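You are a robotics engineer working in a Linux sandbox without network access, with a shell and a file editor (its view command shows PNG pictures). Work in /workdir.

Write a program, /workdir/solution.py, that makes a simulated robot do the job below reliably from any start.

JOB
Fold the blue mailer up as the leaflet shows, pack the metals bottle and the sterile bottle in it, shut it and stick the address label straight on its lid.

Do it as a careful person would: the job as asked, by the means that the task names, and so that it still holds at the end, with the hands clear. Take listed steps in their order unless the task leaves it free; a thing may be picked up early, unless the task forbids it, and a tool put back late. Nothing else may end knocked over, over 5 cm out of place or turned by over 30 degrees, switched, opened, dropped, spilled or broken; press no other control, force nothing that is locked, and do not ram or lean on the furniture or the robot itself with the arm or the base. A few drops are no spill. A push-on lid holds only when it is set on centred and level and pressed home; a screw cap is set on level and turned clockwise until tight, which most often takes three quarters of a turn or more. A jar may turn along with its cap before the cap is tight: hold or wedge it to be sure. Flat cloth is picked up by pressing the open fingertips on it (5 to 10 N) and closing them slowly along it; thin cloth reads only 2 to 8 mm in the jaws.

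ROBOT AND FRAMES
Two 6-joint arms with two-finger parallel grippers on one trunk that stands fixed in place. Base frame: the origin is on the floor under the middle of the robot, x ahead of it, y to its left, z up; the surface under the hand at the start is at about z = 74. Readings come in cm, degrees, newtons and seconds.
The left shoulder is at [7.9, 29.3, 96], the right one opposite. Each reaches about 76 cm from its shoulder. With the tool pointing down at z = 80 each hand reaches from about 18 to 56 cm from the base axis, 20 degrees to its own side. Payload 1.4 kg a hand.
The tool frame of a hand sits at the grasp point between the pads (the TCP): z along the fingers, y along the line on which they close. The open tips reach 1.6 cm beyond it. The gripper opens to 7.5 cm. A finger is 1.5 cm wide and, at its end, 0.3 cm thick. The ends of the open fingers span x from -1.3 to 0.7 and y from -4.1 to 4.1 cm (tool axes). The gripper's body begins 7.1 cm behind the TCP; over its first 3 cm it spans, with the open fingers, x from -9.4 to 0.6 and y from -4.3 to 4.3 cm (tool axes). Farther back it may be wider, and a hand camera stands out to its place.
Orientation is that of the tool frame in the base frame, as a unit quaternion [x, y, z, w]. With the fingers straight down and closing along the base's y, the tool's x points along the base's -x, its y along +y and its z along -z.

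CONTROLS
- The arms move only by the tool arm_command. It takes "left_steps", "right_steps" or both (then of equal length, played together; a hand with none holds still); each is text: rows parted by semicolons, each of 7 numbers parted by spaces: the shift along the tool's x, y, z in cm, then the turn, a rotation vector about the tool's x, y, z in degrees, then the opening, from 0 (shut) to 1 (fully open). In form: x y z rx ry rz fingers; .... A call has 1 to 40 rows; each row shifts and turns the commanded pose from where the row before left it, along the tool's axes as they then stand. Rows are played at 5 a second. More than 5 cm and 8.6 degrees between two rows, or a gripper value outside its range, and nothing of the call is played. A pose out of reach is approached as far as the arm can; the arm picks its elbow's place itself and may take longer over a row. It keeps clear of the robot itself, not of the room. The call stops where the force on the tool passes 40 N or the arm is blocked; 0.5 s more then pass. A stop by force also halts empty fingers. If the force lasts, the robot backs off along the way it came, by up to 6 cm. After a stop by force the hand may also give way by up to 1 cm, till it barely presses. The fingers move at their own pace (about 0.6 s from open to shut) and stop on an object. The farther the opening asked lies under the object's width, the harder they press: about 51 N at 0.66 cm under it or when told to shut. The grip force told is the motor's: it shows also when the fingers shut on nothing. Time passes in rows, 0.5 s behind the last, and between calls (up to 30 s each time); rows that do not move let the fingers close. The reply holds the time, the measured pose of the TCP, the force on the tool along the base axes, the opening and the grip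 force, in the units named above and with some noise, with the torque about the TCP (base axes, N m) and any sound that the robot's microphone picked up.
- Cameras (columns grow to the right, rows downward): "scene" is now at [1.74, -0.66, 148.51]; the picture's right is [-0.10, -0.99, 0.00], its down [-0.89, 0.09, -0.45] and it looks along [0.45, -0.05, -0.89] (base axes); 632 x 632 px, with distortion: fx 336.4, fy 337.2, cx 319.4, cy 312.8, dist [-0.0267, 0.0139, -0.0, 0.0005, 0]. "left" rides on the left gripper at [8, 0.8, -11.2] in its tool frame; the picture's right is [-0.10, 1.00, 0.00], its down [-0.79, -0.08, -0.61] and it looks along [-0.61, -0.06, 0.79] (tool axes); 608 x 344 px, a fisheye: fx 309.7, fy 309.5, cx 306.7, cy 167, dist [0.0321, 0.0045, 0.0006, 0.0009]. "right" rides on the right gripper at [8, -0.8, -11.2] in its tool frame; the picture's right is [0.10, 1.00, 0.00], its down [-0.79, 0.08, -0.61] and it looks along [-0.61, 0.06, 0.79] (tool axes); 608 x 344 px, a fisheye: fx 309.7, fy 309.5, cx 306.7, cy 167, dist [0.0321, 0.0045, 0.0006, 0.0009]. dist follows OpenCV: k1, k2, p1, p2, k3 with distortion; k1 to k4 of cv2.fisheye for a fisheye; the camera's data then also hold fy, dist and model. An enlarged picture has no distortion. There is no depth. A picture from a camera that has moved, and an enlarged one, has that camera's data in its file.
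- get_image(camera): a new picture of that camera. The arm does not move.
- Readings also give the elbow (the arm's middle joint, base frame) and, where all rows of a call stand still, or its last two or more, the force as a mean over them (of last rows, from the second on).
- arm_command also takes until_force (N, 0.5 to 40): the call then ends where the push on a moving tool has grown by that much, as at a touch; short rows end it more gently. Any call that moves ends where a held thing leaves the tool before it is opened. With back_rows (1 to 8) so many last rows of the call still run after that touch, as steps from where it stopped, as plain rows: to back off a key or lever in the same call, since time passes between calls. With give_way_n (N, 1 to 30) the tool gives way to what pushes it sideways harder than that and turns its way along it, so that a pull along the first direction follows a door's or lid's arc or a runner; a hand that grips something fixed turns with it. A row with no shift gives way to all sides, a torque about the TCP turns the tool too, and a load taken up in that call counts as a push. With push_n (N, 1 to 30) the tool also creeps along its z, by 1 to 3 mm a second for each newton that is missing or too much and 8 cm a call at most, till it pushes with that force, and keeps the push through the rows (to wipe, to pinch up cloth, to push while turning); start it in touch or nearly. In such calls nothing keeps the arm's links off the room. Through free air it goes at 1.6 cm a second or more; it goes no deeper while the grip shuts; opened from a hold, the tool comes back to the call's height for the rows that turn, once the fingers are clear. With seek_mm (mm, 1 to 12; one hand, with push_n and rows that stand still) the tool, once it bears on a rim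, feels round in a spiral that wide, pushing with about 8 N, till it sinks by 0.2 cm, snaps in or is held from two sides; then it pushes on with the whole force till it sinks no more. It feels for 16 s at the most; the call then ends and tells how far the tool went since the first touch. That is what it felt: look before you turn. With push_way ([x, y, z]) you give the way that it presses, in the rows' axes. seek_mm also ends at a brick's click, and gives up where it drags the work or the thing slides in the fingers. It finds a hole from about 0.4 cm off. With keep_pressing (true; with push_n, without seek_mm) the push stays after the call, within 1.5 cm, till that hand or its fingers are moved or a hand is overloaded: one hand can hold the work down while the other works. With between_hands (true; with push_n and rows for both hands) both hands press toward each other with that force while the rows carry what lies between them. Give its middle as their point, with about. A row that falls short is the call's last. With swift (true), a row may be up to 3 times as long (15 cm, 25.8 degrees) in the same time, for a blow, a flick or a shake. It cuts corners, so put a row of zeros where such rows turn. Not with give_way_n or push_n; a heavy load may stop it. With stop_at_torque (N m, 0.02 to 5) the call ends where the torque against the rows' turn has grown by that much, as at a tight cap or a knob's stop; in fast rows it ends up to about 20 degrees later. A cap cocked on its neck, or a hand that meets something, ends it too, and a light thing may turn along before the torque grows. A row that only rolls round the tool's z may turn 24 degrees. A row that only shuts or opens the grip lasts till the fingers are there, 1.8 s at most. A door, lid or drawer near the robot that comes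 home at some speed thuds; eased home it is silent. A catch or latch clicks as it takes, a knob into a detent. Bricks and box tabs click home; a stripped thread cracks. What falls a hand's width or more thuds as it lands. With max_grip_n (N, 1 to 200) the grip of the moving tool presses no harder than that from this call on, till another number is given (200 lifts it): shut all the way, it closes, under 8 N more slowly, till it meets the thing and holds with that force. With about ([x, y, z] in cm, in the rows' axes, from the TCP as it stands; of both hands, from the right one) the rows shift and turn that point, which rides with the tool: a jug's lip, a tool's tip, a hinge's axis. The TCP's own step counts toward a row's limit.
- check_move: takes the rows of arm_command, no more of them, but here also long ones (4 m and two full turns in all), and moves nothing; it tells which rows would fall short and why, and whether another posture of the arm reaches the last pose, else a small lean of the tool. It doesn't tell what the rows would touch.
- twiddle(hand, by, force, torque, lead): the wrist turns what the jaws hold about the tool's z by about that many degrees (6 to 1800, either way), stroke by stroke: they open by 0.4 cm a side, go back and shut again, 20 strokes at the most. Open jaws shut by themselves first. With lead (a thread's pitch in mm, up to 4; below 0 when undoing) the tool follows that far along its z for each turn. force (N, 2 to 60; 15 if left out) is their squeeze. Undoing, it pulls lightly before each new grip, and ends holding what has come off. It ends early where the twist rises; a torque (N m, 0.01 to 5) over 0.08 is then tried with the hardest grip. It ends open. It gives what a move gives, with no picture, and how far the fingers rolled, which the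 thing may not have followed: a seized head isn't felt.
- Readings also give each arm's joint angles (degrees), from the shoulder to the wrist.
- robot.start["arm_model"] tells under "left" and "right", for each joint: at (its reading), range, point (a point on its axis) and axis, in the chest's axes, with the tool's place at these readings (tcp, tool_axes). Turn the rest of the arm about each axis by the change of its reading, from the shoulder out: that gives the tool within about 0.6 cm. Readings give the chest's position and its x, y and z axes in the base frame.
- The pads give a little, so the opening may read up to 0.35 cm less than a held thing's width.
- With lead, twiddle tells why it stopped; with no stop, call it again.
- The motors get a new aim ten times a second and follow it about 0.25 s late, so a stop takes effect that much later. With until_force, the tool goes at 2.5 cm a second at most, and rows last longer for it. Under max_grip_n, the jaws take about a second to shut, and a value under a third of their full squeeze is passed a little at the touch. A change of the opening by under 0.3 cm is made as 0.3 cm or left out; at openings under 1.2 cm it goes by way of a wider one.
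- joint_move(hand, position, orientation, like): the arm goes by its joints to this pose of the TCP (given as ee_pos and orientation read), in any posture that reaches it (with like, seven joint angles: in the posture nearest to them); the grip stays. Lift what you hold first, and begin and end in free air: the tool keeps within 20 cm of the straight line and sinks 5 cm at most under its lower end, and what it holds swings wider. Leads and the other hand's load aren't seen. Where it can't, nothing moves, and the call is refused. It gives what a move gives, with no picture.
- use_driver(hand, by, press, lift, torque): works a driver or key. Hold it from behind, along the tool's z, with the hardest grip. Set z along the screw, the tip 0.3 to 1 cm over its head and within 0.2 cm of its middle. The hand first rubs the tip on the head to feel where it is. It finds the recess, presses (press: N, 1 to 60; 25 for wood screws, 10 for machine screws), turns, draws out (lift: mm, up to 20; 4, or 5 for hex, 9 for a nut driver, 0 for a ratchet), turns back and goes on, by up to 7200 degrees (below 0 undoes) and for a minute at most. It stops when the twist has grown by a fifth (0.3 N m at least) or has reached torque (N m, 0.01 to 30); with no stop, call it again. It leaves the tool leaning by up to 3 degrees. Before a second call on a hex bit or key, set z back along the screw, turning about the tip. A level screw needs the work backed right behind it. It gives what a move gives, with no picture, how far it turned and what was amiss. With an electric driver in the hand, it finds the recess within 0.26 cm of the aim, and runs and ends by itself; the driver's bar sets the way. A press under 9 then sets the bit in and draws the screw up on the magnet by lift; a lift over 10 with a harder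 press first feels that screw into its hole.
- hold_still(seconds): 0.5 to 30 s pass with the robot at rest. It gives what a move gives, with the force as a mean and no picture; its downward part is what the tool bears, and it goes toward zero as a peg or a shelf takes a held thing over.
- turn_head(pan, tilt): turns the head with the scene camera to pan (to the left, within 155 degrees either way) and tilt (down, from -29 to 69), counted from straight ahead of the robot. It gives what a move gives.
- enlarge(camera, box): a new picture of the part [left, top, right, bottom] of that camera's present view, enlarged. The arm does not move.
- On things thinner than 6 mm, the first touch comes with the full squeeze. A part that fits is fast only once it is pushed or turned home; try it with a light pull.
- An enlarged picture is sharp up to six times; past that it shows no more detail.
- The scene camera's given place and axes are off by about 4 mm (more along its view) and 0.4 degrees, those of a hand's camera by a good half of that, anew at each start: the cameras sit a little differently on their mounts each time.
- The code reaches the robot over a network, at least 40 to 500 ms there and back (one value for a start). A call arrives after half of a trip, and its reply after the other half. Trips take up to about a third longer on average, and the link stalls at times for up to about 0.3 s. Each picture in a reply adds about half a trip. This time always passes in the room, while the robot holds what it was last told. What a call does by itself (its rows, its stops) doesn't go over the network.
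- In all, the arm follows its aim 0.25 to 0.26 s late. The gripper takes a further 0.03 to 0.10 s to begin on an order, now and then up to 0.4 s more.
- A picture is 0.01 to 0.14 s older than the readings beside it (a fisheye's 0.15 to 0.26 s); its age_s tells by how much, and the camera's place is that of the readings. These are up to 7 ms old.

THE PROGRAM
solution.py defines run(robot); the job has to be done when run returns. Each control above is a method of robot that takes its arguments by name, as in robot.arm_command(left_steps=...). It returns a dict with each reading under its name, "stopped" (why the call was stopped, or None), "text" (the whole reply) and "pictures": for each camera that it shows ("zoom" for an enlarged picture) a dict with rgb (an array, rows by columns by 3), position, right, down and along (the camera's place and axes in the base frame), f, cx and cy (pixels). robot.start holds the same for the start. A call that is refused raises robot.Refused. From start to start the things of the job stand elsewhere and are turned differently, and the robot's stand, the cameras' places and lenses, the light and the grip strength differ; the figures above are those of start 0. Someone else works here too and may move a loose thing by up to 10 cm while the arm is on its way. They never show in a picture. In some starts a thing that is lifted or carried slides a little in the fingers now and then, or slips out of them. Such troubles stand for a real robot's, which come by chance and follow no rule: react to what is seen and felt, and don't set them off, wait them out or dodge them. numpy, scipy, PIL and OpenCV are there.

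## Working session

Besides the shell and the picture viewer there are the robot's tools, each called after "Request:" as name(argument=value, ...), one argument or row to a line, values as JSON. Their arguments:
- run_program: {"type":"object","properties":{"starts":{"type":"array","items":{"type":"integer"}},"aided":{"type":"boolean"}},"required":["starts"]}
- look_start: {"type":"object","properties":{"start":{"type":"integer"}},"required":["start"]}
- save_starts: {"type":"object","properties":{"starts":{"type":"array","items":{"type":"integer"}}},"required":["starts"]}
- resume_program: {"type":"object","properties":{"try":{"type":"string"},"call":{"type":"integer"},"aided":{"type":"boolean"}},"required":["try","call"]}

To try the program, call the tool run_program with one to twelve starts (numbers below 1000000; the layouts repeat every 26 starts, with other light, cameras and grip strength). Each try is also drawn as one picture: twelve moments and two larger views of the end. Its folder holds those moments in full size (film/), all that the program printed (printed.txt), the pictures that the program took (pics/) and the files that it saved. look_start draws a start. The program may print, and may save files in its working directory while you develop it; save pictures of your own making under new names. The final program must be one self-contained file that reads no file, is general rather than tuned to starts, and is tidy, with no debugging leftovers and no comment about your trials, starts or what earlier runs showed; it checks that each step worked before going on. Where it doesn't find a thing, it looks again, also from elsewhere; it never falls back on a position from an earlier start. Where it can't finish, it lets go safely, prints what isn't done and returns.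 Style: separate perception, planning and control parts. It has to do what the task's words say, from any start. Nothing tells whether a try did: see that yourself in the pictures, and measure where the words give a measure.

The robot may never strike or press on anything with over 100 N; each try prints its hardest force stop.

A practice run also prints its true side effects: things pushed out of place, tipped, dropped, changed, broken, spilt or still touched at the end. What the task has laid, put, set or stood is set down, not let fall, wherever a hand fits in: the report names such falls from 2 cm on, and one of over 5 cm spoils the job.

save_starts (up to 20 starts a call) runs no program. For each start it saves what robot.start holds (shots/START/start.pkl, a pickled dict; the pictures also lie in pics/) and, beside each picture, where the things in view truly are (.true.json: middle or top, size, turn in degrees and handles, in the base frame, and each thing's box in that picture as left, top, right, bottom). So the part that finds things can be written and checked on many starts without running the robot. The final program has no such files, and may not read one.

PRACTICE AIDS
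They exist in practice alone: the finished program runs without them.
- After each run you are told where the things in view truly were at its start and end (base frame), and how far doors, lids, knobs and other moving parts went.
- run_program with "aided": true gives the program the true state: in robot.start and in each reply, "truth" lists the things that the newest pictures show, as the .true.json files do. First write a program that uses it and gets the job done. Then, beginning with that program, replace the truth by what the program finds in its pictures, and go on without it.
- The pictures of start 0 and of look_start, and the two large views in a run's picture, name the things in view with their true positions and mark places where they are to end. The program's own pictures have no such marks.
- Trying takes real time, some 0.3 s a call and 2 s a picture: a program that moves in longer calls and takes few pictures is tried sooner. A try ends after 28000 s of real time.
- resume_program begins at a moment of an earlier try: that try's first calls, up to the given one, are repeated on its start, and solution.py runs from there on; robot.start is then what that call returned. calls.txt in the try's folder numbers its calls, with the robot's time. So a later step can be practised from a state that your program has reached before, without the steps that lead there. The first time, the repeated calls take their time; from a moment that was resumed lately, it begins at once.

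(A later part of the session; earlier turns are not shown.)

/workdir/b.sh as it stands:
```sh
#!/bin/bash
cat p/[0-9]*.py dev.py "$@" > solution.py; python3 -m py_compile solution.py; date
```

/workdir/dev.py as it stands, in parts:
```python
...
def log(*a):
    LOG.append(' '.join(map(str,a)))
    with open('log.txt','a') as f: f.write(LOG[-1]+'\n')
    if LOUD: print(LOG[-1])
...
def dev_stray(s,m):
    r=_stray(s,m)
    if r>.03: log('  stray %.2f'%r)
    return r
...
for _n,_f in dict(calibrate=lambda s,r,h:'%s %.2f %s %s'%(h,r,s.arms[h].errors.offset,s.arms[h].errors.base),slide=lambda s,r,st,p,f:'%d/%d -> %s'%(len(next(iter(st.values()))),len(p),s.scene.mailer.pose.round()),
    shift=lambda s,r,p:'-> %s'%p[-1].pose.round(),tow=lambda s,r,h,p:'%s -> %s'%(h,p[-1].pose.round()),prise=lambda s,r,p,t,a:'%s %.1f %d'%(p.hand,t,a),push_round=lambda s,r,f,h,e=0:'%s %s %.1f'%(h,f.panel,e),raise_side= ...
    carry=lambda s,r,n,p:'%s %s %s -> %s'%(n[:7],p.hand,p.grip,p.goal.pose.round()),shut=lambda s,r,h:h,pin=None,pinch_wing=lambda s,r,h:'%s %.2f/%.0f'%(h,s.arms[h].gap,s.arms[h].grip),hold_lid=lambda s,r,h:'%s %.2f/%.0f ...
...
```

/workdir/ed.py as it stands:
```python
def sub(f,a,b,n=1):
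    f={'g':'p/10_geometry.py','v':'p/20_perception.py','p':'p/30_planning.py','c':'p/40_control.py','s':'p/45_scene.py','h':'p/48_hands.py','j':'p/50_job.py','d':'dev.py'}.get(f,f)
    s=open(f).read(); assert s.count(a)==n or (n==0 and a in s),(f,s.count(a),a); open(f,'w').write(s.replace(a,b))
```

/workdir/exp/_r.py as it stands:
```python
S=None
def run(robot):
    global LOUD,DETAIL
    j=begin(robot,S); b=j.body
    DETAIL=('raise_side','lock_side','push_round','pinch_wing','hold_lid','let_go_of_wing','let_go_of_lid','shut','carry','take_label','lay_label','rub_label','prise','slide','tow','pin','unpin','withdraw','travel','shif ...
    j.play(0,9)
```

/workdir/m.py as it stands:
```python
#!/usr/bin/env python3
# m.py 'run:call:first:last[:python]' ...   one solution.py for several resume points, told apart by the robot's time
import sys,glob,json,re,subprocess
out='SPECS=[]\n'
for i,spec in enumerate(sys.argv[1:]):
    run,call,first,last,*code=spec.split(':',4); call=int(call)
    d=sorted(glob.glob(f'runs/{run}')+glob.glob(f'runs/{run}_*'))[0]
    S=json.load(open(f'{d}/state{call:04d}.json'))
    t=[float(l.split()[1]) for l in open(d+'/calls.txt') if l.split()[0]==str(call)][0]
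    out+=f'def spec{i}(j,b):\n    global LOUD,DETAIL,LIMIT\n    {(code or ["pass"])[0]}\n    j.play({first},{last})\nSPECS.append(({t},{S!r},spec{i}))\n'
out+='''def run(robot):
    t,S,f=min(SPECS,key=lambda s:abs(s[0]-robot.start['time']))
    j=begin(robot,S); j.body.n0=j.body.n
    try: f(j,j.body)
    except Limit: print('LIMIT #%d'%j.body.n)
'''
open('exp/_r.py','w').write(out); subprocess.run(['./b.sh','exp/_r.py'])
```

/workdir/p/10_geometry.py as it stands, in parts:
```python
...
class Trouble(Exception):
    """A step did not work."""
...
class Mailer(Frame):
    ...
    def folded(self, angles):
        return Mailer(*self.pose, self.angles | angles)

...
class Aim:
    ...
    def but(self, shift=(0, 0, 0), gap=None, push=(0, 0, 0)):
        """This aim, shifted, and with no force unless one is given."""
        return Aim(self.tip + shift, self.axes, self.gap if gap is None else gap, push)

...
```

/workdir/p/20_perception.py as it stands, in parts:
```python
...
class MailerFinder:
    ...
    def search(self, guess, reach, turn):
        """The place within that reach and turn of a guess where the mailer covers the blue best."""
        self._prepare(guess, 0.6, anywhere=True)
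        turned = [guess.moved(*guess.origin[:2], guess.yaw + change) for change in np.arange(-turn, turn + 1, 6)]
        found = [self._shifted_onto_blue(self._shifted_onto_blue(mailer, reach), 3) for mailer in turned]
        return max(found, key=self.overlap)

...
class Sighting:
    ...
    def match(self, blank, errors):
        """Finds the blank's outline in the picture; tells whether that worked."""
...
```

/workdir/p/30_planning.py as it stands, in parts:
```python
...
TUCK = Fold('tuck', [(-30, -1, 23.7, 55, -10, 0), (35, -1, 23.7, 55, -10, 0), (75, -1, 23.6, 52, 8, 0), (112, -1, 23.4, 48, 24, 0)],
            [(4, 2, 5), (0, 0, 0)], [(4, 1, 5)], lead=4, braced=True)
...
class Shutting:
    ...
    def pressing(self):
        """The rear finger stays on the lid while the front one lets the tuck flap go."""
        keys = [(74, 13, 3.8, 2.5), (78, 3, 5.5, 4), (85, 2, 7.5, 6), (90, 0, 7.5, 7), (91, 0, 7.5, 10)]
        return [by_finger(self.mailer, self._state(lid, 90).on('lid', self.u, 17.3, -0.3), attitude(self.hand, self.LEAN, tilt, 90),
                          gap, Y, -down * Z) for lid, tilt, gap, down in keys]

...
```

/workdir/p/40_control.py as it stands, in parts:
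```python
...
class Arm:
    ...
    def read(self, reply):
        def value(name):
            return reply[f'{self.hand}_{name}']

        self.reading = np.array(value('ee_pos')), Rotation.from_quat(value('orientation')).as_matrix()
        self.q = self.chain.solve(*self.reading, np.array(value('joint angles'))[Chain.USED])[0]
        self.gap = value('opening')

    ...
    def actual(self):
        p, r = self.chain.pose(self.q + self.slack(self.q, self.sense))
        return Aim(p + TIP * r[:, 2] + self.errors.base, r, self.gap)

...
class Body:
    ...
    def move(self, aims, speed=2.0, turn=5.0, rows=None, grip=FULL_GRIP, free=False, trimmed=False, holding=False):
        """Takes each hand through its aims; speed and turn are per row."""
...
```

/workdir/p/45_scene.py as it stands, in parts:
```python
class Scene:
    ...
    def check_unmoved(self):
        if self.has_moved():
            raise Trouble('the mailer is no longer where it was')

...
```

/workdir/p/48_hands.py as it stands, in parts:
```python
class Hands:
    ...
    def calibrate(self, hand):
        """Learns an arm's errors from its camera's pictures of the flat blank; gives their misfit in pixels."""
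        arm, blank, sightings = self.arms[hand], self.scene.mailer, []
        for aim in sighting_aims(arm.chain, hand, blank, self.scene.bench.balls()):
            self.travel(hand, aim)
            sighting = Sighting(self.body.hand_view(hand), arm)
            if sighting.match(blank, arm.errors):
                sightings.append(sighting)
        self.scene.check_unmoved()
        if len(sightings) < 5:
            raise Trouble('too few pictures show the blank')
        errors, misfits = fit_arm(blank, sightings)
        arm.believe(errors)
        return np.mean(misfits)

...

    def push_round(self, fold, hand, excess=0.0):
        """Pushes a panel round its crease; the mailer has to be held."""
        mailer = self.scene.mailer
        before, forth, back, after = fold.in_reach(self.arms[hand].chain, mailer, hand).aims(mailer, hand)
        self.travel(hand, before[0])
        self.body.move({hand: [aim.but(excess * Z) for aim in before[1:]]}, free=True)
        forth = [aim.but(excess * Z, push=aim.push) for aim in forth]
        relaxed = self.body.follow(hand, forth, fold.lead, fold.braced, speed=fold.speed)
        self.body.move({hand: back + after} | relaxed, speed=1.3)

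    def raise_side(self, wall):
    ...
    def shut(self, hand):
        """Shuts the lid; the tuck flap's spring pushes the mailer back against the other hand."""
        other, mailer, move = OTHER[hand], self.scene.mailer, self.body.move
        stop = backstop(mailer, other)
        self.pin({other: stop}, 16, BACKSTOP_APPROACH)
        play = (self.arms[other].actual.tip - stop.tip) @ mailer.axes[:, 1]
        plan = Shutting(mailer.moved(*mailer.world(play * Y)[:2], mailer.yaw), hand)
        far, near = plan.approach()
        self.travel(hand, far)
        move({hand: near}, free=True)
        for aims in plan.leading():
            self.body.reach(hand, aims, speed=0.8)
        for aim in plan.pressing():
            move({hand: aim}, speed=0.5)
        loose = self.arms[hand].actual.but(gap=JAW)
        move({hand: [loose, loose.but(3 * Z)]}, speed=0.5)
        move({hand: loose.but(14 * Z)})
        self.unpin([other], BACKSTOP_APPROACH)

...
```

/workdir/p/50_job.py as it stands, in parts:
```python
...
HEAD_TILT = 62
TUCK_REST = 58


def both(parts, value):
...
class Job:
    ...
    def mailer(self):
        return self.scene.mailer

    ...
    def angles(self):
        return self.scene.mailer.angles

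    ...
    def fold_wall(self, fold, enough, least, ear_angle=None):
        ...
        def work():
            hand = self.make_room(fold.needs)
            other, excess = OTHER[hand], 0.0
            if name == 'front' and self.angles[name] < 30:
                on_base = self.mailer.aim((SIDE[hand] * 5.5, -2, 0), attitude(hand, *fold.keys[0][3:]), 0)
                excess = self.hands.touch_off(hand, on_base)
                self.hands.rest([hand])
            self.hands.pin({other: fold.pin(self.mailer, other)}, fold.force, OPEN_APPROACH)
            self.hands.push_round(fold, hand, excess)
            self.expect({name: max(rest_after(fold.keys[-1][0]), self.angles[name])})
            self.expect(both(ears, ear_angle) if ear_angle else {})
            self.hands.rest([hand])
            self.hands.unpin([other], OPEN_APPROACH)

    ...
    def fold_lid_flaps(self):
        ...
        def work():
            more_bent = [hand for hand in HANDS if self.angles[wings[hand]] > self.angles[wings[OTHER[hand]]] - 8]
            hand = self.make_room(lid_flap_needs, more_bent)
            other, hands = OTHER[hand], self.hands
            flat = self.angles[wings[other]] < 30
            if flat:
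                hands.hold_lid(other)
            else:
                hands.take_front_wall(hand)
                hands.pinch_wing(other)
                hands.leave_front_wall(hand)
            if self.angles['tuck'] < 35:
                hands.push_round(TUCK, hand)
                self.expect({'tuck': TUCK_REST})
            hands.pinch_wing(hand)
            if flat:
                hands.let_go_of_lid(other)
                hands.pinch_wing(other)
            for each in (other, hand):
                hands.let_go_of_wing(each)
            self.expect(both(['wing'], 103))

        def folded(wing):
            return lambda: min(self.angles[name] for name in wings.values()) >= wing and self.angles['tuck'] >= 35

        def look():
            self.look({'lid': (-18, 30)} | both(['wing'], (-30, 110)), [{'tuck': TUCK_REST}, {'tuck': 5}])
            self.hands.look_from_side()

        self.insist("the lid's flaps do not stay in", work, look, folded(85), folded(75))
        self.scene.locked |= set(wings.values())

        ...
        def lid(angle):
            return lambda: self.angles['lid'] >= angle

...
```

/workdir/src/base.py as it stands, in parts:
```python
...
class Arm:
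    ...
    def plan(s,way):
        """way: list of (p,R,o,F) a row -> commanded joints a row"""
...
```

```bash
cd /workdir && for f in runs/14[147]_start*/log.txt; do echo "$(echo $f | cut -d/ -f2 | sed s/_start/-/): $(grep '^ side#' $f | sed -E 's/.*lid=(\S+) tuck=(\S+)/\1,\2/' | head -4 | tr '\n' ' ') $(grep -o 'push_round#[0-9-]* [a-z]* tuck' $f | cut -d' ' -f2 | tr '\n' ' ')"; done; grep -n "^TUCK" -B1 -A8 p/30_planning.py; grep -n "def fit_lid" -A32 p/20_perception.py
```

```text
141-220:  
141-221: -1?(0),64(60) -1(0),56(60) 32(32),64(57) 92(87),88(81)  right 
141-222: 0(3),45(51) 0(2),45(54) 33(32),58(48) 91?(88),89?(78)  left 
141-223: 0?(2),60(57) -1(2),59(57) 31(32),60(48) 91(92),88(72)  left 
141-224: 0?(2),44(54) 0(2),44(42) 30(30),57(48) 91(87),88(78)  left 
141-225: 0(2),64(57) 0(2),65(54) 33(32),64(60) 33(32),65(54)  left 
141-226: 0(0),39(39) 0(2),39(60) 33(33),52(45) 92(90),88?(78)  left 
141-227: 0(2),58(108) 0(4),58(42) 30(28),58(45) 91(86),88?(84)  left 
141-228: 0?(3),62(51) 0(3),61(51) 32(28),62(48) 92(88),88(78)  right 
141-229: -1(2),57(57) -1(2),57(57) 32(30),58(51) 91(87),89?(78)  left 
141-230: 0?(2),63(57) 0(2),62(51) 31(30),63(51) 91(90),89?(72)  right 
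141-231: 0?(0),61(57) 0(0),60(57) 33(33),61(51) 92(84),88?(84)  right 
144-232: -1?(2),68(60) -1(2),67(57) 31(30),68(63) 91(90),89(75)  right 
144-233: -5(-3),48(48) -5(-3),48(45) 30(30),60(54) 91(87),88?(81)  left 
144-234: -6(-6),62(69) -6(-3),62(63) 34(32),63(57) 92(90),88?(75)  left 
144-235: 0(3),64(48) 1(4),64(45) 0(3),64(51) 33(30),64(60)  right 
144-236: -2(2),70(54) -2(2),70(57) 32(30),70(57) 91(90),88(75)  right 
144-237: -1(0),59(54) -1(0),59(60) 33(33),59(51) 91(87),88?(81)  left 
144-238:  
144-239: 0(3),70(51) -1(3),68(51) 31(30),70(60) 92(90),88(75)  right 
144-240: 0?(3),64(54) 0(3),64(57) 32(30),64(54) 91(90),88?(75)  right 
144-241: 0(0),60(57) 0(2),60(54) 33(32),61(48) 91(88),89(75)  left 
144-242: -1?(2),67(57) -1(2),67(60) 32(32),68(60) 92(88),88?(78)  right 
144-243: 0(0),59(57) 0(2),59(54) 32(32),59(48) 91(88),88?(75)  left 
147-247: -1?(2),65(63) -1(0),65(66) 34(33),65(57) 92(87),88?(81)  right 
147-255: -1?(2),59(57) -1(0),59(57) 33(33),59(48) 92(88),88?(78)  left 
147-256: 0?(2),64?(51) 0(2),64(51) 32(32),64(57) 91?(88),88?(78)  left 
147-257: 0(2),59(54) 0(2),59(54) 32(32),60(51) 91(87),88?(78)  left 
147-258: -1(2),67(54) -1(2),67(48) 32(30),67(60) 92(88),88?(78)  right 
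147-259: 0?(2),49(54) 0(2),49(54) 31(30),58(51) 91(88),89(78)  left 
147-260: 0?(3),61(51) 0(3),60(48) 33(30),61(54) 92(90),88?(75)  right 
147-261: -1(0),38(39) -1(3),38(27) 33(33),38(27)  right 
147-262: 0?(2),62(54) 0(2),62(54) 33(34),62(51) 92(90),88(78)  right 
147-263: 0(0),60(57) 0(2),60(54) 32(32),60(51) 91(87),88?(78)  left 
147-264: -1(0),45(57) -1(2),45(54) 32(32),58(51) 91(88),88(78)  left 
147-265: 0?(2),60(60) 0(2),60(60) 32(33),60(48) 92(87),88(81)  right 
463-                 [(0, -3, 10), (-0.5, -2.2, 0.5)], [(3, 0, 2), (8, 0, 9)])
464:TUCK = Fold('tuck', [(-30, -1, 23.7, 55, -10, 0), (35, -1, 23.7, 55, -10, 0), (75, -1, 23.6, 52, 8, 0), (112, -1, 23.4, 48, 24, 0)],
465-            [(4, 2, 5), (0, 0, 0)], [(4, 1, 5)], lead=4, braced=True)
466-
467-
468-FRONT_ON_TABLE = 11.9
469-
470-
471-class Prising:
472-    """Lifts the edge of a flat flap: one finger stands just behind its crease, the other takes the edge up.
264:def fit_lid(view, mailer):
265-    """The mailer with the angles of lid and tuck flap that a hand camera's picture from the side shows."""
266-    shrink, reach = 0.5, 7
267-    weights = np.where(view.blueness > View.BLUE, 1, -1)
268-    for gripper in (np.s_[115:, :235], np.s_[115:, 375:], np.s_[255:]):
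269-        weights[gripper] = 0
270-    weights = np.pad(shrunk(weights, shrink), reach)
271-
272-    def worth(state):
273-        drawn = np.zeros(np.subtract(weights.shape, 2 * reach), np.uint8)
274-        for name in PANELS:
275-            cv2.fillPoly(drawn, [np.round(view.project(state.outline(name)) * shrink * 16).astype(np.int32)], 1, shift=4)
276-        return cv2.matchTemplate(weights, drawn.astype(np.float32), cv2.TM_CCORR).max()
277-
278-    def best(lids, tucks):
279-        return max((mailer.folded({'lid': lid, 'tuck': tuck}) for lid, tuck in grid(lids, tucks)), key=worth)
280-
281-    rough = best(np.arange(-18, 91, 6), np.arange(0, 100, 12)).angles
282-    return best(rough['lid'] + np.arange(-4.5, 5, 1.5), rough['tuck'] + np.arange(-12, 13, 3))
283-
284-
285-class Sighting:
286-    """A hand camera's picture of the flat blank, with the state of the arm that held the camera."""
287-
288-    def __init__(self, view, arm):
289-        self.view, self.hand, self.chain = view, arm.hand, arm.chain
290-        self.q, self.sense, self.load = arm.q.copy(), arm.sense.copy(), arm.chain.load(arm.q)
291-        (tcp, axes), (position, camera) = arm.reading, view.given
292-        self.mount = (position - tcp) @ axes, axes.T @ camera
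293-        self.rim = None
294-
295-    def camera(self, errors):
296-        tcp, axes = self.chain.pose(self.q + errors.slack(self.load, self.sense))
```

```bash
cd /workdir && for s in 261 255; do awk '/^== 6/{f=1} /^== 7/{f=0} f' runs/147_start$s/log.txt | sed -E 's/ (back|front|L[B-V][A-Z]*|R[B-V][A-Z]*)=-?[0-9]+\??//g; s/ q \[.*//' | awk '/tuck=/{g=1} g' | grep -v "^       aim" | cut -c1-170 | sed -n '1,12p'; echo; done; grep -n "^class Fold" -A62 p/30_planning.py
```

```text
   566  L[-6.4  5.3 11.1]0.1/55 <72 F[-2. -1.  1.] R[-0.8  5.8 18.2]0.0/42 <55 F[-1.  9.  0.] | [-0.6 -0.3] 0 RW=16 tuck=6
   567  L[-6.5  5.  11.1]0.1/55 <72 F[ 1. -6.  1.] R[-0.9  5.2 18.3]0.0/42 <55 F[-2. 10.  1.] | [-0.6 -0.8] 0 RW=16 tuck=11
   568  L[-6.5  5.  11.1]0.1/55 <72 F[  3. -10.   1.] R[-0.9  4.7 18.3]0.0/42 <55 F[-2. 11.  2.] | [-0.6 -0.8] 0 RW=16 tuck=19
   569  L[-6.5  5.  11. ]0.1/55 <72 F[-1. -1.  4.] R[-0.9  3.7 17.8]0.0/42 <54 F[-1. 10.  1.] | [-0.7 -0.8] 0 RW=16 tuck=44
   570  L[-6.5  5.  11. ]0.1/55 <72 F[-3. -2.  4.] R[-0.9  3.3 17.7]0.0/42 <53 F[0. 7. 5.] | [-0.7 -0.8] -1 RW=16 tuck=51
   571  L[-6.5  5.  11. ]0.1/55 <72 F[-1. -0.  2.] R[-0.9  3.  17.3]0.0/43 <53 F[0. 6. 5.] | [-0.7 -0.8] -1 RW=16 tuck=61
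   572  L[-6.5  5.  11. ]0.1/55 <72 F[-2. -0.  2.] R[-1.3  3.1 17.1]0.0/43 <53 F[0. 6. 7.] | [-0.7 -0.8] -1 RW=16 tuck=64
   573  L[-6.5  5.1 11. ]0.1/55 <72 F[-1. -1.  3.] R[-1.3  3.1 17. ]0.0/42 <53 F[0. 5. 8.] | [-0.7 -0.8] -1 RW=16 tuck=65
   574  L[-6.5  5.1 11. ]0.1/55 <72 F[-1. -2.  0.] R[-1.3  3.1 16.9]0.0/42 <53 F[1. 4. 8.] | [-0.7 -0.8] -1 RW=16 tuck=66
   575  L[-6.5  5.1 11. ]0.1/55 <72 F[-2. -2.  1.] R[-1.3  3.1 16.9]0.0/42 <53 F[0. 5. 8.] | [-0.7 -0.8] -1 RW=16 tuck=67
   576  L[-6.5  5.2 11. ]0.1/55 <72 F[-2. -1. -0.] R[-1.2  3.1 16.7]0.0/42 <52 F[1. 6. 9.] | [-0.7 -0.8] -1 RW=16 tuck=71
   577  L[-6.5  5.4 11.1]0.1/55 <73 F[-1.  1.  4.] R[ 2.8  4.2 22.5]0.0/42 <54 F[-1. -1. -3.] | [-0.6 -0.6] 1 lid=2 RW=16 tuck=39

   453  L[ 0.8  5.8 18.3]0.0/41 <55 F[-0. 10. -0.] R[ 6.5  5.5 11. ]0.1/55 <72 F[ 2. -4.  3.] | [-0.1 -0. ] 1 LW=16 tuck=9
   454  L[ 0.8  5.1 18.2]0.0/41 <55 F[-0. 10.  1.] R[ 6.5  5.5 11. ]0.1/55 <72 F[ 2. -4.  3.] | [-0.1 -0.1] 1 LW=16 tuck=19
   455  L[ 1.   3.8 17.8]0.0/41 <54 F[-1.  8.  1.] R[ 6.5  5.5 11. ]0.1/55 <72 F[ 0. -3.  3.] | [-0.1 -0.1] 1 LW=16 tuck=46
   456  L[ 1.1  1.9 16.5]0.0/41 <52 F[-0.  5.  1.] R[ 6.5  5.5 11. ]0.1/55 <72 F[ 0. -3.  2.] | [-0.2 -0.1] 1 LW=16 tuck=81
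   457  L[ 0.9  2.3 14.2]0.0/41 <49 F[1. 3. 2.] R[ 6.5  5.5 11. ]0.1/55 <72 F[-1. -2. -1.] | [-0.1 -0. ] 0 LW=16 tuck=116
   458  L[-3.   4.4 22.8]0.0/41 <54 F[ 1. -1. -2.] R[ 6.5  5.9 11.1]0.1/55 <72 F[0. 1. 3.] | [-0.2  0.4] 0 LW=16 tuck=59
 push_round#449-458 left tuck 0.0
   459  L[-14.2  11.9  14.6]5.5/0 <62 F[ 1. -6.  0.] R[ 6.5  5.9 11.1]0.1/56 <72 F[0. 1. 3.] | [-0.2  0.4] 0 LW=16 tuck=59
   460  L[-11.4  11.7  10.7]5.5/0 <62 F[-1.  1.  1.] R[ 6.5  5.9 11.1]0.1/55 <72 F[-0.  0.  4.] | [-0.2  0.4] 0 LW=16 tuck=59
   461  L[-11.2   8.9  10.6]5.5/0 <62 F[-2.  6. -0.] R[ 6.4  5.7 11.1]0.1/55 <73 F[1. 0. 3.] | [-0.2  0.3] 0 LW=16 tuck=59
   462  L[-10.5   7.   10.6]5.5/0 <63 F[-3.  7. -1.] R[ 6.5  5.7 11.1]0.1/55 <73 F[ 1. -3.  2.] | [-0.1  0.1] 1 LW=48 tuck=59
   463  L[-8.   5.8 11.2]5.5/0 <71 F[-3. -1.  1.] R[ 6.4  5.5 11.1]0.1/55 <72 F[1. 2. 3.] | [-0.2  0.1] 0 LW=117 tuck=59

393:class Fold:
394-    """How shut fingers push a panel round its crease while the other hand, at its pin, holds the mailer down.
395-
396-    Each key holds the panel's angle, the flat place (u, v) that is touched, and the tool's attitude. Before and after
397-    are shifts from the first and the last aim. Each u is counted toward the pushing hand's own side.
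398-    """
399-
400-    panel: str
401-    keys: list
402-    before: list
403-    after: list
404-    pin: object = base_pin
405-    force: float = 24
406-    lead: int = 3
407-    speed: float = 1.2
408-    braced: bool = False
409-
410-    def name(self, hand):
411-        return self.panel if self.panel in PANELS else f'{hand} {self.panel}'
412-
413-    def in_reach(self, chain, mailer, hand):
414-        """This fold, with the least change of each key's attitude that keeps the arm from its limits."""
415-        changes = sorted(itertools.product((0, -8, 8, -16), range(-15, 31, 5), (0, -15, 15)),
416-                         key=lambda change: np.linalg.norm(np.multiply(change, (1, 1, 0.6))))
417-        name, keys = self.name(hand), []
418-        for angle, u, v, *lean in self.keys:
419-            place = mailer.folded({name: angle}).on(name, SIDE[hand] * u, v, -0.6)
420-            change = max(changes, key=lambda c: min(8, room(chain, mailer.aim(place, attitude(hand, *np.add(lean, c))))))
421-            keys.append((angle, u, v, *np.add(lean, change)))
422-        return dataclasses.replace(self, keys=keys)
423-
424-    def aims(self, mailer, hand):
425-        """Aims that lead to the panel, push it round, let it come back gently, and lead away."""
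426-        name, keys = self.name(hand), np.array(self.keys, float)
427-        _, crease, away, _ = PANELS[name]
428-        now, last = mailer.angles[name], keys[-1, 0]
429-
430-        def aim(angle, torque):
431-            u, v, *lean = [np.interp(angle, keys[:, 0], column) for column in keys[:, 1:].T]
432-            state, axes, spot = mailer.folded({name: angle}), attitude(hand, *lean), np.array([SIDE[hand] * u, v])
433-            place = behind_panel(state, name, spot, axes)
434-            place[2] = max(place[2], standoff(axes, Z) + 0.35)
435-            return mailer.aim(place, axes, 0, torque / ((spot - crease) @ away) * state.normal(name))
436-
437-        rest, binding = max(rest_after(last), now), 18 * (name in ('front', 'back'))
438-        forth = [aim(a, crease_torque(name, a, now) + np.interp(a, (126, 148), (0, binding)))
439-                 for a in np.r_[np.arange(min(keys[0, 0], now - 3), last - 2, 6), last]]
440-        back = [aim(a, 0.7 * crease_torque(name, a, rest)) for a in np.arange(last - 6, min(rest - 8, last - 7), -6)]
441-        return shifted(mailer, hand, forth[0], self.before), forth, back, shifted(mailer, hand, back[-1], self.after)
442-
443-    def needs(self, mailer, hand):
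444-        before, forth, _, after = self.aims(mailer.resting_on('base'), hand)
445-        return {hand: [before[-1], *forth[::5], forth[-1], after[-1]],
446-                OTHER[hand]: [self.pin(mailer, OTHER[hand]).but(push=-self.force * Z)]}
447-
448-
449-BACK_UP = Fold('back', [(8, 11.3, 16, 55, 15, 0), (30, 10, 15.5, 55, 10, 0), (50, 8, 14.5, 55, 0, 0), (80, 7, 12, 58, -10, 0),
450-                        (108, 6.5, 10.5, 55, -10, 0)],
451-               [(4, 0, 8), (4, 0, 0)], [(2, 1, -0.5), (10, 1, 0)], flat_pin(1, -2.3, 4.5, 38, 20), 20, 2, 1)
452-FRONT_OVER = Fold('front', [(8, 5.5, -10.1, 20, 25, 90), (45, 5.5, -9.6, 25, 25, 90), (72, 5.5, -9.2, 30, 24, 88),
453-                            (96, 5.5, -8.5, 32, 18, 85), (130, 5.5, -8.5, 35, 5, 80), (164, 5.5, -8.9, 35, 0, 75)],
454-                  [(0, -1.8, 9), (0, -1.8, 1), (0, -1.8, 0)], [(0, -1.5, 0), (3, -1.5, 8)], flat_pin(3, 2.2, 4, 35), 20, 2, 0.8)
455-BACK_OVER = Fold('back', [(44, 7.5, 14.5, 55, 0, 0), (80, 6.5, 13, 58, -10, 0), (110, 6.5, 11.5, 55, -10, 0),
```

```bash
cd /workdir && python - <<'E'
import glob,re
for f in sorted(glob.glob('runs/14[147]_start*/log.txt')):
    L=open(f).read().split('\n')
    for l in L:
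        m=re.match(r' push_round#(\d+)-(\d+) (\w+) tuck',l)
        if not m: continue
        a,b,h=int(m[1]),int(m[2]),m[3]; H=h[0].upper(); rows=[]
        for i,x in enumerate(L):
            k=re.match(r'   (\d+)  ',x)
            if k and a+2<int(k[1])<b:
                p=re.search(H+r'\[([^\]]*)\][\d.]+/\d+ <(\d+) F\[([^\]]*)\]',x); t=re.search(r'tuck=(\d+)',x); d=re.search(r'\| \[([^\]]*)\]',x); lid=re.search(r'lid=(-?\d+)',x)
                aim=[re.search(r'aim \[([^\]]*)\]',y)[1].split() for y in L[i+1:i+3] if 'aim [' in y]
                aim=[q for q in aim if float(q[2])>12.5]
                rows.append((p[1].split()[1:],p[3].split()[1:],t[1] if t else '0',d[1].split()[1],lid[1] if lid else '0',aim[0][1:] if aim else ''))
        r=rows[-1]; print(f[5:-8].replace('_start','-'),H,len(rows),'end at',*r[0],'aim',*r[5],'F',*r[1],'tuck',r[2],'box dv',r[3],'lid',r[4],'|',' '.join(x[2] for x in rows))
E
grep -n "def behind_panel" -A14 p/30_planning.py; grep -n "'tuck'\|'lid'" p/10_geometry.py; sed -n '/^def attitude/,/^$/p' p/*.py
```

```text
141-221 R 7 end at 2.7 13.9 aim 2.9 14.7 F 3. 1. tuck 123 box dv 0.2 lid 0 | 0 8 12 19 52 102 123
141-222 L 6 end at 2.6 14.3 aim 2.7 14.9 F 3. 2. tuck 112 box dv -0.2 lid 0 | 0 9 20 46 83 112
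141-223 L 6 end at 2.6 14.4 aim 2.8 14.7 F 2. 2. tuck 115 box dv 0.2 lid 0 | 0 8 16 45 90 115
141-224 L 6 end at 2.6 14.6 aim 2.8 14.9 F 3. 2. tuck 110 box dv -0.3 lid 0 | 0 9 19 43 82 110
141-225 L 7 end at 2.6 14.2 aim 2.8 14.7 F 2. 2. tuck 123 box dv 0.4 lid 0 | 0 7 13 31 81 116 123
141-226 L 6 end at 2.7 14.5 aim 2.9 14.7 F 3. 3. tuck 117 box dv -0.2 lid 0 | 0 8 18 45 88 117
141-227 L 6 end at 2.2 14.5 aim 2.8 15.2 F 4. 2. tuck 114 box dv 0.5 lid 0 | 0 7 14 36 73 114
141-228 R 7 end at 2.8 14.4 aim 2.8 14.7 F 3. 2. tuck 117 box dv 0.5 lid 0 | 0 8 12 35 78 112 117
141-229 L 6 end at 2.2 14.4 aim 2.9 14.9 F 3. 1. tuck 112 box dv -0.2 lid 0 | 0 7 14 39 81 112
141-230 R 7 end at 2.3 14.1 aim 2.9 14.7 F 1. 2. tuck 123 box dv -0.3 lid 0 | 0 5 11 15 48 92 123
141-231 R 8 end at 2.7 14.7 aim 2.8 14.7 F 4. 2. tuck 110 box dv 0.2 lid 3 | 0 0 8 15 35 74 108 110
144-232 R 6 end at 2.4 13.7 aim 2.9 14.9 F 2. 3. tuck 132 box dv 0.2 lid 0 | 0 8 14 34 82 132
144-233 L 12 end at 3.7 15.1 aim 3.5 14.9 F -2. 7. tuck 105 box dv -0.5 lid -2 | 0 8 18 49 89 104 105 105 105 105 105 105
144-234 L 7 end at 3.7 14.5 aim 4. 15. F 2. 1. tuck 120 box dv 0.4 lid -7 | 0 8 12 30 69 109 120
144-235 R 11 end at 2.9 14.8 aim 2.9 14.7 F -2. 6. tuck 112 box dv -0.9 lid 4 | 0 9 15 39 83 110 111 111 111 111 112
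144-236 R 6 end at 2.6 13. aim 3.1 15. F 3. 1. tuck 136 box dv -0.4 lid -2 | 0 6 13 35 87 136
144-237 L 6 end at 2.9 14.6 aim 3. 15. F 4. 3. tuck 114 box dv -0.5 lid 0 | 0 9 16 42 82 114
144-239 R 6 end at 2.4 12.7 aim 2.8 14.7 F 3. 1. tuck 134 box dv 1.2 lid 0 | 0 10 17 44 95 134
144-240 R 7 end at 2.6 14. aim 2.9 14.7 F 3. 1. tuck 122 box dv 0.4 lid 0 | 0 8 13 25 71 111 122
144-241 L 7 end at 3. 14.4 aim 2.9 14.7 F 3. 2. tuck 116 box dv 1.2 lid 0 | 0 6 12 28 72 106 116
144-242 R 7 end at 2.7 13.8 aim 3. 14.7 F 2. 1. tuck 130 box dv 0.5 lid 0 | 0 7 11 28 73 113 130
144-243 L 6 end at 2.4 14.3 aim 2.8 14.9 F 3. 2. tuck 116 box dv 0.8 lid 0 | 0 10 13 36 82 116
147-247 R 7 end at 2.7 14.1 aim 2.9 14.7 F 1. 3. tuck 124 box dv -0.2 lid 0 | 0 0 9 13 37 90 124
147-255 L 6 end at 2.3 14.2 aim 2.9 14.9 F 3. 2. tuck 116 box dv -0. lid 0 | 0 9 19 46 81 116
147-256 L 6 end at 2.6 14. aim 2.9 14.7 F 2. 1. tuck 121 box dv 0.4 lid 0 | 0 8 14 40 88 121
147-257 L 12 end at 3. 14.9 aim 2.9 14.7 F -3. 4. tuck 103 box dv 1. lid 2 | 0 10 14 34 75 101 102 102 103 103 103 103
147-258 R 7 end at 2.3 13.8 aim 2.9 14.7 F 3. 1. tuck 129 box dv -0.4 lid 0 | 0 8 12 19 62 105 129
147-259 L 12 end at 2.7 14.9 aim 2.8 14.7 F -2. 9. tuck 101 box dv -0.2 lid 3 | 0 8 13 35 75 97 99 100 100 101 101 101
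147-260 R 6 end at 2.4 14.4 aim 2.7 14.9 F 4. 4. tuck 116 box dv -0.3 lid 3 | 0 8 13 28 82 116
147-261 R 12 end at 3.1 16.7 aim 2.6 15.5 F 6. 9. tuck 71 box dv -0.8 lid 0 | 0 6 11 19 44 51 61 64 65 66 67 71
147-262 R 7 end at 2.6 14.2 aim 2.9 14.7 F 2. 1. tuck 119 box dv -0.3 lid 0 | 0 7 15 31 60 104 119
147-263 L 8 end at 2.7 14.4 aim 2.9 14.7 F 3. 2. tuck 116 box dv -0.4 lid 0 | 0 0 8 14 32 62 99 116
147-264 L 6 end at 2.9 14.7 aim 3.1 14.8 F 2. 4. tuck 111 box dv -1.1 lid 0 | 0 10 19 51 97 111
147-265 R 6 end at 2.5 14.4 aim 2.7 14.9 F 3. 2. tuck 119 box dv -0.6 lid 0 | 0 9 19 45 86 119
375:def behind_panel(state, name, spot, axes):
376-    """Where shut fingertips are, level with a flat spot of a panel, when the fingers touch it from outside."""
377-    _, _, away, outline = PANELS[name]
378-    turn = state.frame(name)[0]
379-    points = SHUT_FINGERS @ axes.T @ turn
380-    under = points[:, :2] @ away <= max(0.1, *(np.array(outline) - spot) @ away)
381-    return state.on(name, *spot, -CARD / 2 - points[under, 2].max())
382-
383-
384-def crease_torque(name, angle, rest):
385-    """N cm that bend a crease on from its rest: it springs as far as it was bent before, and then it yields."""
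386-    _, crease, away, outline = PANELS[name]
387-    points = np.array(outline)
388-    length = np.ptp(points[np.abs((points - crease) @ away) < 0.05] @ (away[1], away[0]))
389-    return 0.013 * length * (18 + 0.35 * angle) * np.clip((angle - rest) / max(12, 0.82 * rest + 6.7), 0, 1)
98:        'lid': ('back', (0, 10.3), (0, 1), _mirrored([(8.78, 10.3), (8.78, 20.64)])),
99:        'tuck': ('lid', (0, 20.64), (0, 1), _mirrored(tuck)),
110:            'wing': ('lid', 8.76, wing),
def attitude(hand, inward=0.0, forward=0.0, roll=0.0):
    """Tool axes in (u, v, w), mirrored for the two hands.
```

```bash
cd /workdir && python - <<'E'
import glob,re,numpy as np
for f in sorted(glob.glob('runs/14[147]_start*/log.txt')):
    L=open(f).read().split('\n')
    for l in L:
        m=re.match(r' shut#(\d+)-(\d+) (\w+)',l)
        if not m: continue
        a,b,h=int(m[1]),int(m[2]),m[3]; H=h[0].upper(); rows=[]
        for i,x in enumerate(L):
            k=re.match(r'   (\d+)  ',x)
            if k and b-10<int(k[1])<b-3:
                p=re.search(H+r'\[([^\]]*)\]([\d.]+)/(\d+) <(\d+) F\[([^\]]*)\]',x); t=re.search(r'tuck=(\d+)',x); d=re.search(r'\| \[([^\]]*)\]',x); lid=re.search(r'lid=(-?\d+)',x)
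                rows.append((p[2],p[3],p[5].split()[1],t[1] if t else '0',d[1].split()[1],lid[1] if lid else '0'))
        r=rows[1]; print(f[5:-8].replace('_start','-'),H,'gap',r[0],'grip',r[1],'Fv',r[2],'tuck',r[3],'dv',r[4],'lid',r[5],'| end dv',rows[-1][4],end='  ||  ' if hash(f)%1 else '\n')
E
sed -n '/^def best_place/,/^def /p' p/30_planning.py | head -50
```

```text
141-221 L gap 3.5 grip 1 Fv -2. tuck 114 dv -0.5 lid 79 | end dv -1.6
141-222 L gap 3.5 grip 1 Fv 0. tuck 124 dv -0.6 lid 73 | end dv -1.5
141-223 R gap 3.5 grip 2 Fv -3. tuck 115 dv 0.1 lid 78 | end dv -0.4
141-224 R gap 3.5 grip 4 Fv -6. tuck 115 dv -0.4 lid 78 | end dv -0.9
141-225 L gap 3.5 grip 0 Fv 0. tuck 69 dv -1.3 lid 45 | end dv 0.3
141-225 L gap 3.6 grip 7 Fv -7. tuck 115 dv 0.1 lid 79 | end dv -0.8
141-226 L gap 3.5 grip 2 Fv -5. tuck 115 dv 0.3 lid 83 | end dv -0.8
141-227 L gap 3.5 grip 4 Fv -6. tuck 115 dv 0.2 lid 80 | end dv -0.2
141-228 L gap 3.5 grip 1 Fv -1. tuck 128 dv -0.1 lid 72 | end dv -1.6
141-229 L gap 3.5 grip 1 Fv 0. tuck 132 dv -0.3 lid 70 | end dv -1.5
141-230 R gap 3.5 grip 1 Fv 0. tuck 127 dv -0.4 lid 75 | end dv -1.5
141-231 L gap 3.5 grip 1 Fv -3. tuck 129 dv -0.1 lid 74 | end dv -1.4
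144-232 L gap 3.4 grip 2 Fv -0. tuck 127 dv 0.3 lid 74 | end dv -0.7
144-233 R gap 3.5 grip 1 Fv -1. tuck 115 dv -0.6 lid 77 | end dv -1.4
144-234 L gap 3.6 grip 6 Fv -10. tuck 115 dv 0. lid 74 | end dv -1.1
144-235 L gap 3.5 grip 1 Fv -1. tuck 115 dv -0.7 lid 79 | end dv -1.6
144-236 L gap 3.6 grip 3 Fv -5. tuck 115 dv -0.4 lid 73 | end dv -1.6
144-237 L gap 3.5 grip 2 Fv -4. tuck 115 dv 0.6 lid 79 | end dv -0.8
144-239 L gap 3.5 grip 2 Fv -4. tuck 115 dv 0.2 lid 79 | end dv -0.8
144-240 L gap 3.5 grip 3 Fv -5. tuck 115 dv 0. lid 78 | end dv -1.1
144-241 L gap 3.5 grip 2 Fv -0. tuck 135 dv 0.6 lid 71 | end dv -1.
144-242 R gap 3.6 grip 2 Fv -2. tuck 115 dv 0.6 lid 82 | end dv 0.5
144-243 L gap 3.5 grip 2 Fv -3. tuck 115 dv 0.6 lid 80 | end dv -0.5
147-247 L gap 3.4 grip 1 Fv -2. tuck 115 dv 0. lid 80 | end dv -1.2
147-255 L gap 3.4 grip 2 Fv -7. tuck 115 dv -0.1 lid 82 | end dv -0.5
147-256 R gap 3.5 grip 2 Fv -3. tuck 115 dv -0.5 lid 77 | end dv -1.1
147-257 L gap 3.5 grip 6 Fv -6. tuck 115 dv 0.6 lid 80 | end dv -0.4
147-258 L gap 3.5 grip 2 Fv -3. tuck 115 dv -0.2 lid 81 | end dv -0.6
147-259 L gap 3.5 grip 1 Fv 1. tuck 132 dv -0.2 lid 67 | end dv -1.3
147-260 L gap 3.5 grip 1 Fv -2. tuck 115 dv -0.2 lid 75 | end dv -1.3
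147-261 L gap 3.5 grip 0 Fv 0. tuck 36 dv -3.4 lid 87 | end dv -8.3
147-262 L gap 3.5 grip 6 Fv -6. tuck 115 dv -0.4 lid 74 | end dv -1.6
147-263 L gap 3.5 grip 3 Fv -3. tuck 115 dv 0.1 lid 79 | end dv -0.2
147-264 L gap 3.5 grip 1 Fv -3. tuck 115 dv -1.2 lid 77 | end dv -2.9
147-265 L gap 3.4 grip 0 Fv -3. tuck 115 dv -0.8 lid 78 | end dv -1.7
def best_place(chains, mailer, bench, needs, from_edge=6.0, ample=9.0):
    """Where the mailer is best moved to for a step, and what that costs.

    Needs holds each hand's aims in that step; ample is the room that the arms should have there.
    """
    card, fixed, loose = mailer.cloud()[::3], bench.fixed(), bench.loose()

    def shift_cost(shift):
        ahead = mailer.origin[0] + shift[0] - bench.edge
        return ((4 + 0.2 * np.linalg.norm(shift)) * shift.any() + 30 * max(0, from_edge - ahead) + 1.5 * max(0, 8 - ahead)
                + 10 * max(0, 1.5 - distance(card + shift, fixed)) + 3 * (distance(card + shift, loose) < 1.5))

    def cost(shift, total, limit):
        for hand, aims in needs.items():
            aims = [aim.but(shift, push=aim.push) for aim in aims]
            total += max(0, ample - min(room(chains[hand], aim) for aim in aims)) ** 2 / 10
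            total += sum(max(0, -aim.push[2] - chains[hand].most_press(aim)) for aim in aims if aim.push[2] < -15)
            if total < limit:
                total += 6 * max(0, 2 - min(clearance(chains[hand], hand, aim, fixed) for aim in aims)) ** 1.5
        return total

    shifts = np.vstack([np.zeros(3), grid(np.arange(30, 50), np.arange(-14, 23, 2), [TABLE]) - mailer.origin])
    least, best = np.inf, None
    for first, shift in sorted(((shift_cost(shift), shift) for shift in shifts), key=lambda pair: pair[0]):
        total = cost(shift, first, least) if first < least else first
        if total < least:
            least, best = total, shift
    return mailer.moved(*(mailer.origin + best)[:2], mailer.yaw), least


# ---- Sliding the mailer ----

MIDDLE = np.array([0, 4.0, 0])
PRESS_SPOTS = np.array([spot for spot in grid(np.arange(-16.5, 17, 3), np.arange(-7, 23, 2.9))
                        if (panel_at(spot + 2.7 * np.array([(cos(a), sin(a)) for a in range(15, 360, 30)])) >= 0).sum() > 10])


def in_the_way(chains, bottle, card, needs):
```

```bash
cd /workdir && cat > e148.py <<'E'
exec(open('ed.py').read())
sub('h','''    def push_round(self, fold, hand, excess=0.0):
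        """Pushes a panel round its crease; the mailer has to be held."""
''','''    def push_round(self, fold, hand, shift=0 * Z):
        """Pushes a panel of the held mailer round its crease, with shifted aims; gives how far off the last the fingers ended."""
''')
sub('h',"[aim.but(excess * Z) for aim in before[1:]]","[aim.but(shift) for aim in before[1:]]")
sub('h',"[aim.but(excess * Z, push=aim.push) for aim in forth]","[aim.but(shift, push=aim.push) for aim in forth]")
sub('h','''        self.body.move({hand: back + after} | relaxed, speed=1.3)
''','''        off = self.arms[hand].actual.tip - forth[-1].tip
        self.body.move({hand: back + after} | relaxed, speed=1.3)
        return off

    def fold_tuck(self, hand):
        """Pushes the tuck flap round. A finger that stays high bore too near the crease, and is set farther out."""
        for out in (0, 0.8, 1.4):
            if self.push_round(TUCK, hand, -out * self.scene.mailer.axes[:, 1])[2] < 1:
                return
            self.scene.mailer = self.scene.mailer.folded({'tuck': 30})
        raise Trouble('the tuck flap does not go round')
''')
sub('h','''        for aim in plan.pressing():
''','''        self.scene.check_unmoved()
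        for aim in plan.pressing():
''')
sub('j',"self.hands.push_round(fold, hand, excess)","self.hands.push_round(fold, hand, excess * Z)")
sub('j','''            if self.angles['tuck'] < 35:
                hands.push_round(TUCK, hand)
''','''            if self.angles['tuck'] < TUCK_ENOUGH:
                hands.fold_tuck(hand)
''')
sub('j','''        def folded(wing):
            return lambda: min(self.angles[name] for name in wings.values()) >= wing and self.angles['tuck'] >= 35
''','''        def folded(wing, tuck):
            return lambda: min(self.angles[name] for name in wings.values()) >= wing and self.angles['tuck'] >= tuck
''')
sub('j',"folded(85), folded(75))","folded(85, TUCK_ENOUGH), folded(75, 35))")
sub('j',"TUCK_REST = 58\n","TUCK_REST = 58\nTUCK_ENOUGH = 43\n")
sub('d',"lambda s,r,f,h,e=0:'%s %s %.1f'%(h,f.panel,e)","lambda s,r,f,h,e=0*Z:'%s %s %s off %s'%(h,f.panel,e,r)")
sub('d',"if r>.03: log('  stray %.2f'%r)","if r>.03 or 'shut' in [f.name for f in traceback.extract_stack()][-6:]: log('  stray %.2f'%r)")
E
python e148.py; awk 'length>132{print FILENAME": "FNR": "length}' p/*.py; grep -n "def but" -A6 p/10_geometry.py; grep -n "^== [678]" -A3 runs/147_start261/log.txt | cut -c1-120 | grep "==\|look\|side"; ls runs/147_start261/state05[3-9]* runs/147_start261/state06[45]* | xargs -n1 basename | tr '\n' ' '; grep -n "done #" runs/147_start261/log.txt | tr '\n' ' '
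```

```text
384:    def but(self, shift=(0, 0, 0), gap=None, push=(0, 0, 0)):
385-        """This aim, shifted, and with no force unless one is given."""
386-        return Aim(self.tip + shift, self.axes, self.gap if gap is None else gap, push)
387-
388-    def with_gap(self, gap):
389-        return Aim(self.tip, self.axes, gap, self.push, self.twist)
390-
908:== 6 folding the wings and the tuck flap
1050:== 7 packing the bottles
1106:== 8 shutting the lid
1109- side#652 lid=-1(3) tuck=38(27)
state0548.json state0558.json state0647.json state0648.json state0649.json state0652.json 15:   done #13 t0 cpu6 67:   done #41 t0 cpu5 118:   done #105 t0 cpu11 567:   done #370 t0 cpu42 717:   done #445 t0 cpu6 907:   done #548 t0 cpu11 1049:   done #607 t0 cpu7 1105:   done #649 t0 cpu8 
```

```bash
cd /workdir && D="DETAIL=('push_round','shut','bend_lid'); j.on=('tuck','lid')"; ./m.py "147_start261:548:6:9:$D" "147_start261:649:8:8:$D; LIMIT=170"
```

```text
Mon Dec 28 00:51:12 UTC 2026
```

Request:
resume_program(
  try="147_start261",
  call=548,
  aided=true,
)

```text
start 261: the program ran to its end; ended at 1482 s after 218 calls; force stops 0; side effects: none; picture: runs/148_start261/film.png
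truly, at the start (base frame, cm): blue mailer middle [45.6, -7.4, 74.1], turned -111.0 degrees; metals bottle middle [53.3, 21.8, 75.7], turned -35.0 degrees; blue mailer inside top [46.0, -7.6, 74.2], turned -111.0 degrees; sterile bottle middle [62.7, 16.3, 75.7], turned -4.0 degrees; address label middle [58.2, -35.3, 81.5], turned -103.0 degrees; blue mailer right front ear middle [34.2, -15.5, 74.1], turned to -0.0 degrees (shut 90.0, open 0.0); blue mailer front wall middle [38.4, -4.6, 74.1], turned to 0.0 degrees (shut 90.0, open 0.0); blue mailer right outer wall middle [41.2, -18.7, 74.1], turned to 0.0 degrees (shut 90.0, open 0.0); blue mailer right wall top middle [40.2, -21.2, 74.1], turned to 0.0 degrees (shut 90.0, open 0.0); blue mailer right inner wall middle [39.2, -23.7, 74.1], turned to 0.0 degrees (shut 90.0, open 0.0); blue mailer right back ear middle [48.5, -21.0, 74.1], turned to 0.0 degrees (shut 90.0, open 0.0); blue mailer back wall middle [52.9, -10.3, 74.1], turned to -0.0 degrees (shut 90.0, open 0.0); blue mailer left front ear middle [42.7, 6.2, 74.1], turned to -0.0 degrees (shut 90.0, open 0.0); blue mailer left outer wall middle [50.0, 3.8, 74.1], turned to -0.0 degrees (shut 90.0, open 0.0); blue mailer right lid wing middle [56.3, -23.0, 74.1], turned to 0.0 degrees (shut 90.0, open 0.0); blue mailer left wall top middle [51.0, 6.4, 74.1], turned to 0.0 degrees (shut 90.0, open 0.0)
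truly, at the end (base frame, cm): blue mailer middle [41.9, 6.9, 74.1], turned -89.0 degrees; metals bottle middle [43.0, 3.6, 75.9], turned -179.0 degrees; sterile bottle middle [43.3, 9.4, 75.9], turned 92.0 degrees; address label middle [41.8, 4.8, 79.0], turned -89.0 degrees; blue mailer left wall top middle [41.7, 16.3, 79.1], turned to 87.8 degrees (shut 90.0, open 0.0); blue mailer right wall top middle [42.1, -2.5, 79.1], turned to 85.9 degrees (shut 90.0, open 0.0); blue mailer right front ear middle [39.1, -2.5, 76.5], turned to 89.5 degrees (shut 90.0, open 0.0); blue mailer left front ear middle [38.7, 16.2, 76.5], turned to 89.5 degrees (shut 90.0, open 0.0); blue mailer right outer wall middle [42.1, -2.7, 76.6], turned to 89.5 degrees (shut 90.0, open 0.0); blue mailer left outer wall middle [41.7, 16.5, 76.6], turned to 89.5 degrees (shut 90.0, open 0.0); blue mailer right inner wall middle [42.1, -2.2, 76.7], turned to 93.2 degrees (shut 90.0, open 0.0); blue mailer left lid wing middle [41.6, 15.6, 77.1], turned to 91.6 degrees (shut 90.0, open 0.0); blue mailer left inner wall middle [41.7, 16.0, 76.7], turned to 91.4 degrees (shut 90.0, open 0.0); blue mailer right lid wing middle [42.0, -1.6, 77.1], turned to 97.8 degrees (shut 90.0, open 0.0); blue mailer front wall middle [36.6, 6.8, 76.6], turned to 89.1 degrees (shut 90.0, open 0.0); blue mailer tuck flap middle [36.8, 6.8, 76.5], turned to 88.6 degrees (shut 90.0, open 0.0)
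truly, parts that move: blue mailer right front ear turns from 90 (shut) to 0 (open) degrees: -0 at the start, -37.2 to 148 on the way, 89.5 at the end; blue mailer front wall turns from 90 (shut) to 0 (open) degrees: 0 at the start, 0 to 151.9 on the way, 89.1 at the end; blue mailer right outer wall turns from 90 (shut) to 0 (open) degrees: 0 at the start, 0 to 90.6 on the way, 89.5 at the end; blue mailer right wall top turns from 90 (shut) to 0 (open) degrees: 0 at the start, -0.1 to 88.5 on the way, 85.9 at the end; blue mailer right inner wall turns from 90 (shut) to 0 (open) degrees: 0 at the start, 0 to 126.1 on the way, 93.2 at the end; blue mailer right back ear turns from 90 (shut) to 0 (open) degrees: 0 at the start, -39.4 to 144.3 on the way, 89.5 at the end; blue mailer back wall turns from 90 (shut) to 0 (open) degrees: -0 at the start, -0.3 to 156.9 on the way, 91.4 at the end; blue mailer left front ear turns from 90 (shut) to 0 (open) degrees: -0 at the start, -37.2 to 152.4 on the way, 89.5 at the end
THROUGH #766
```

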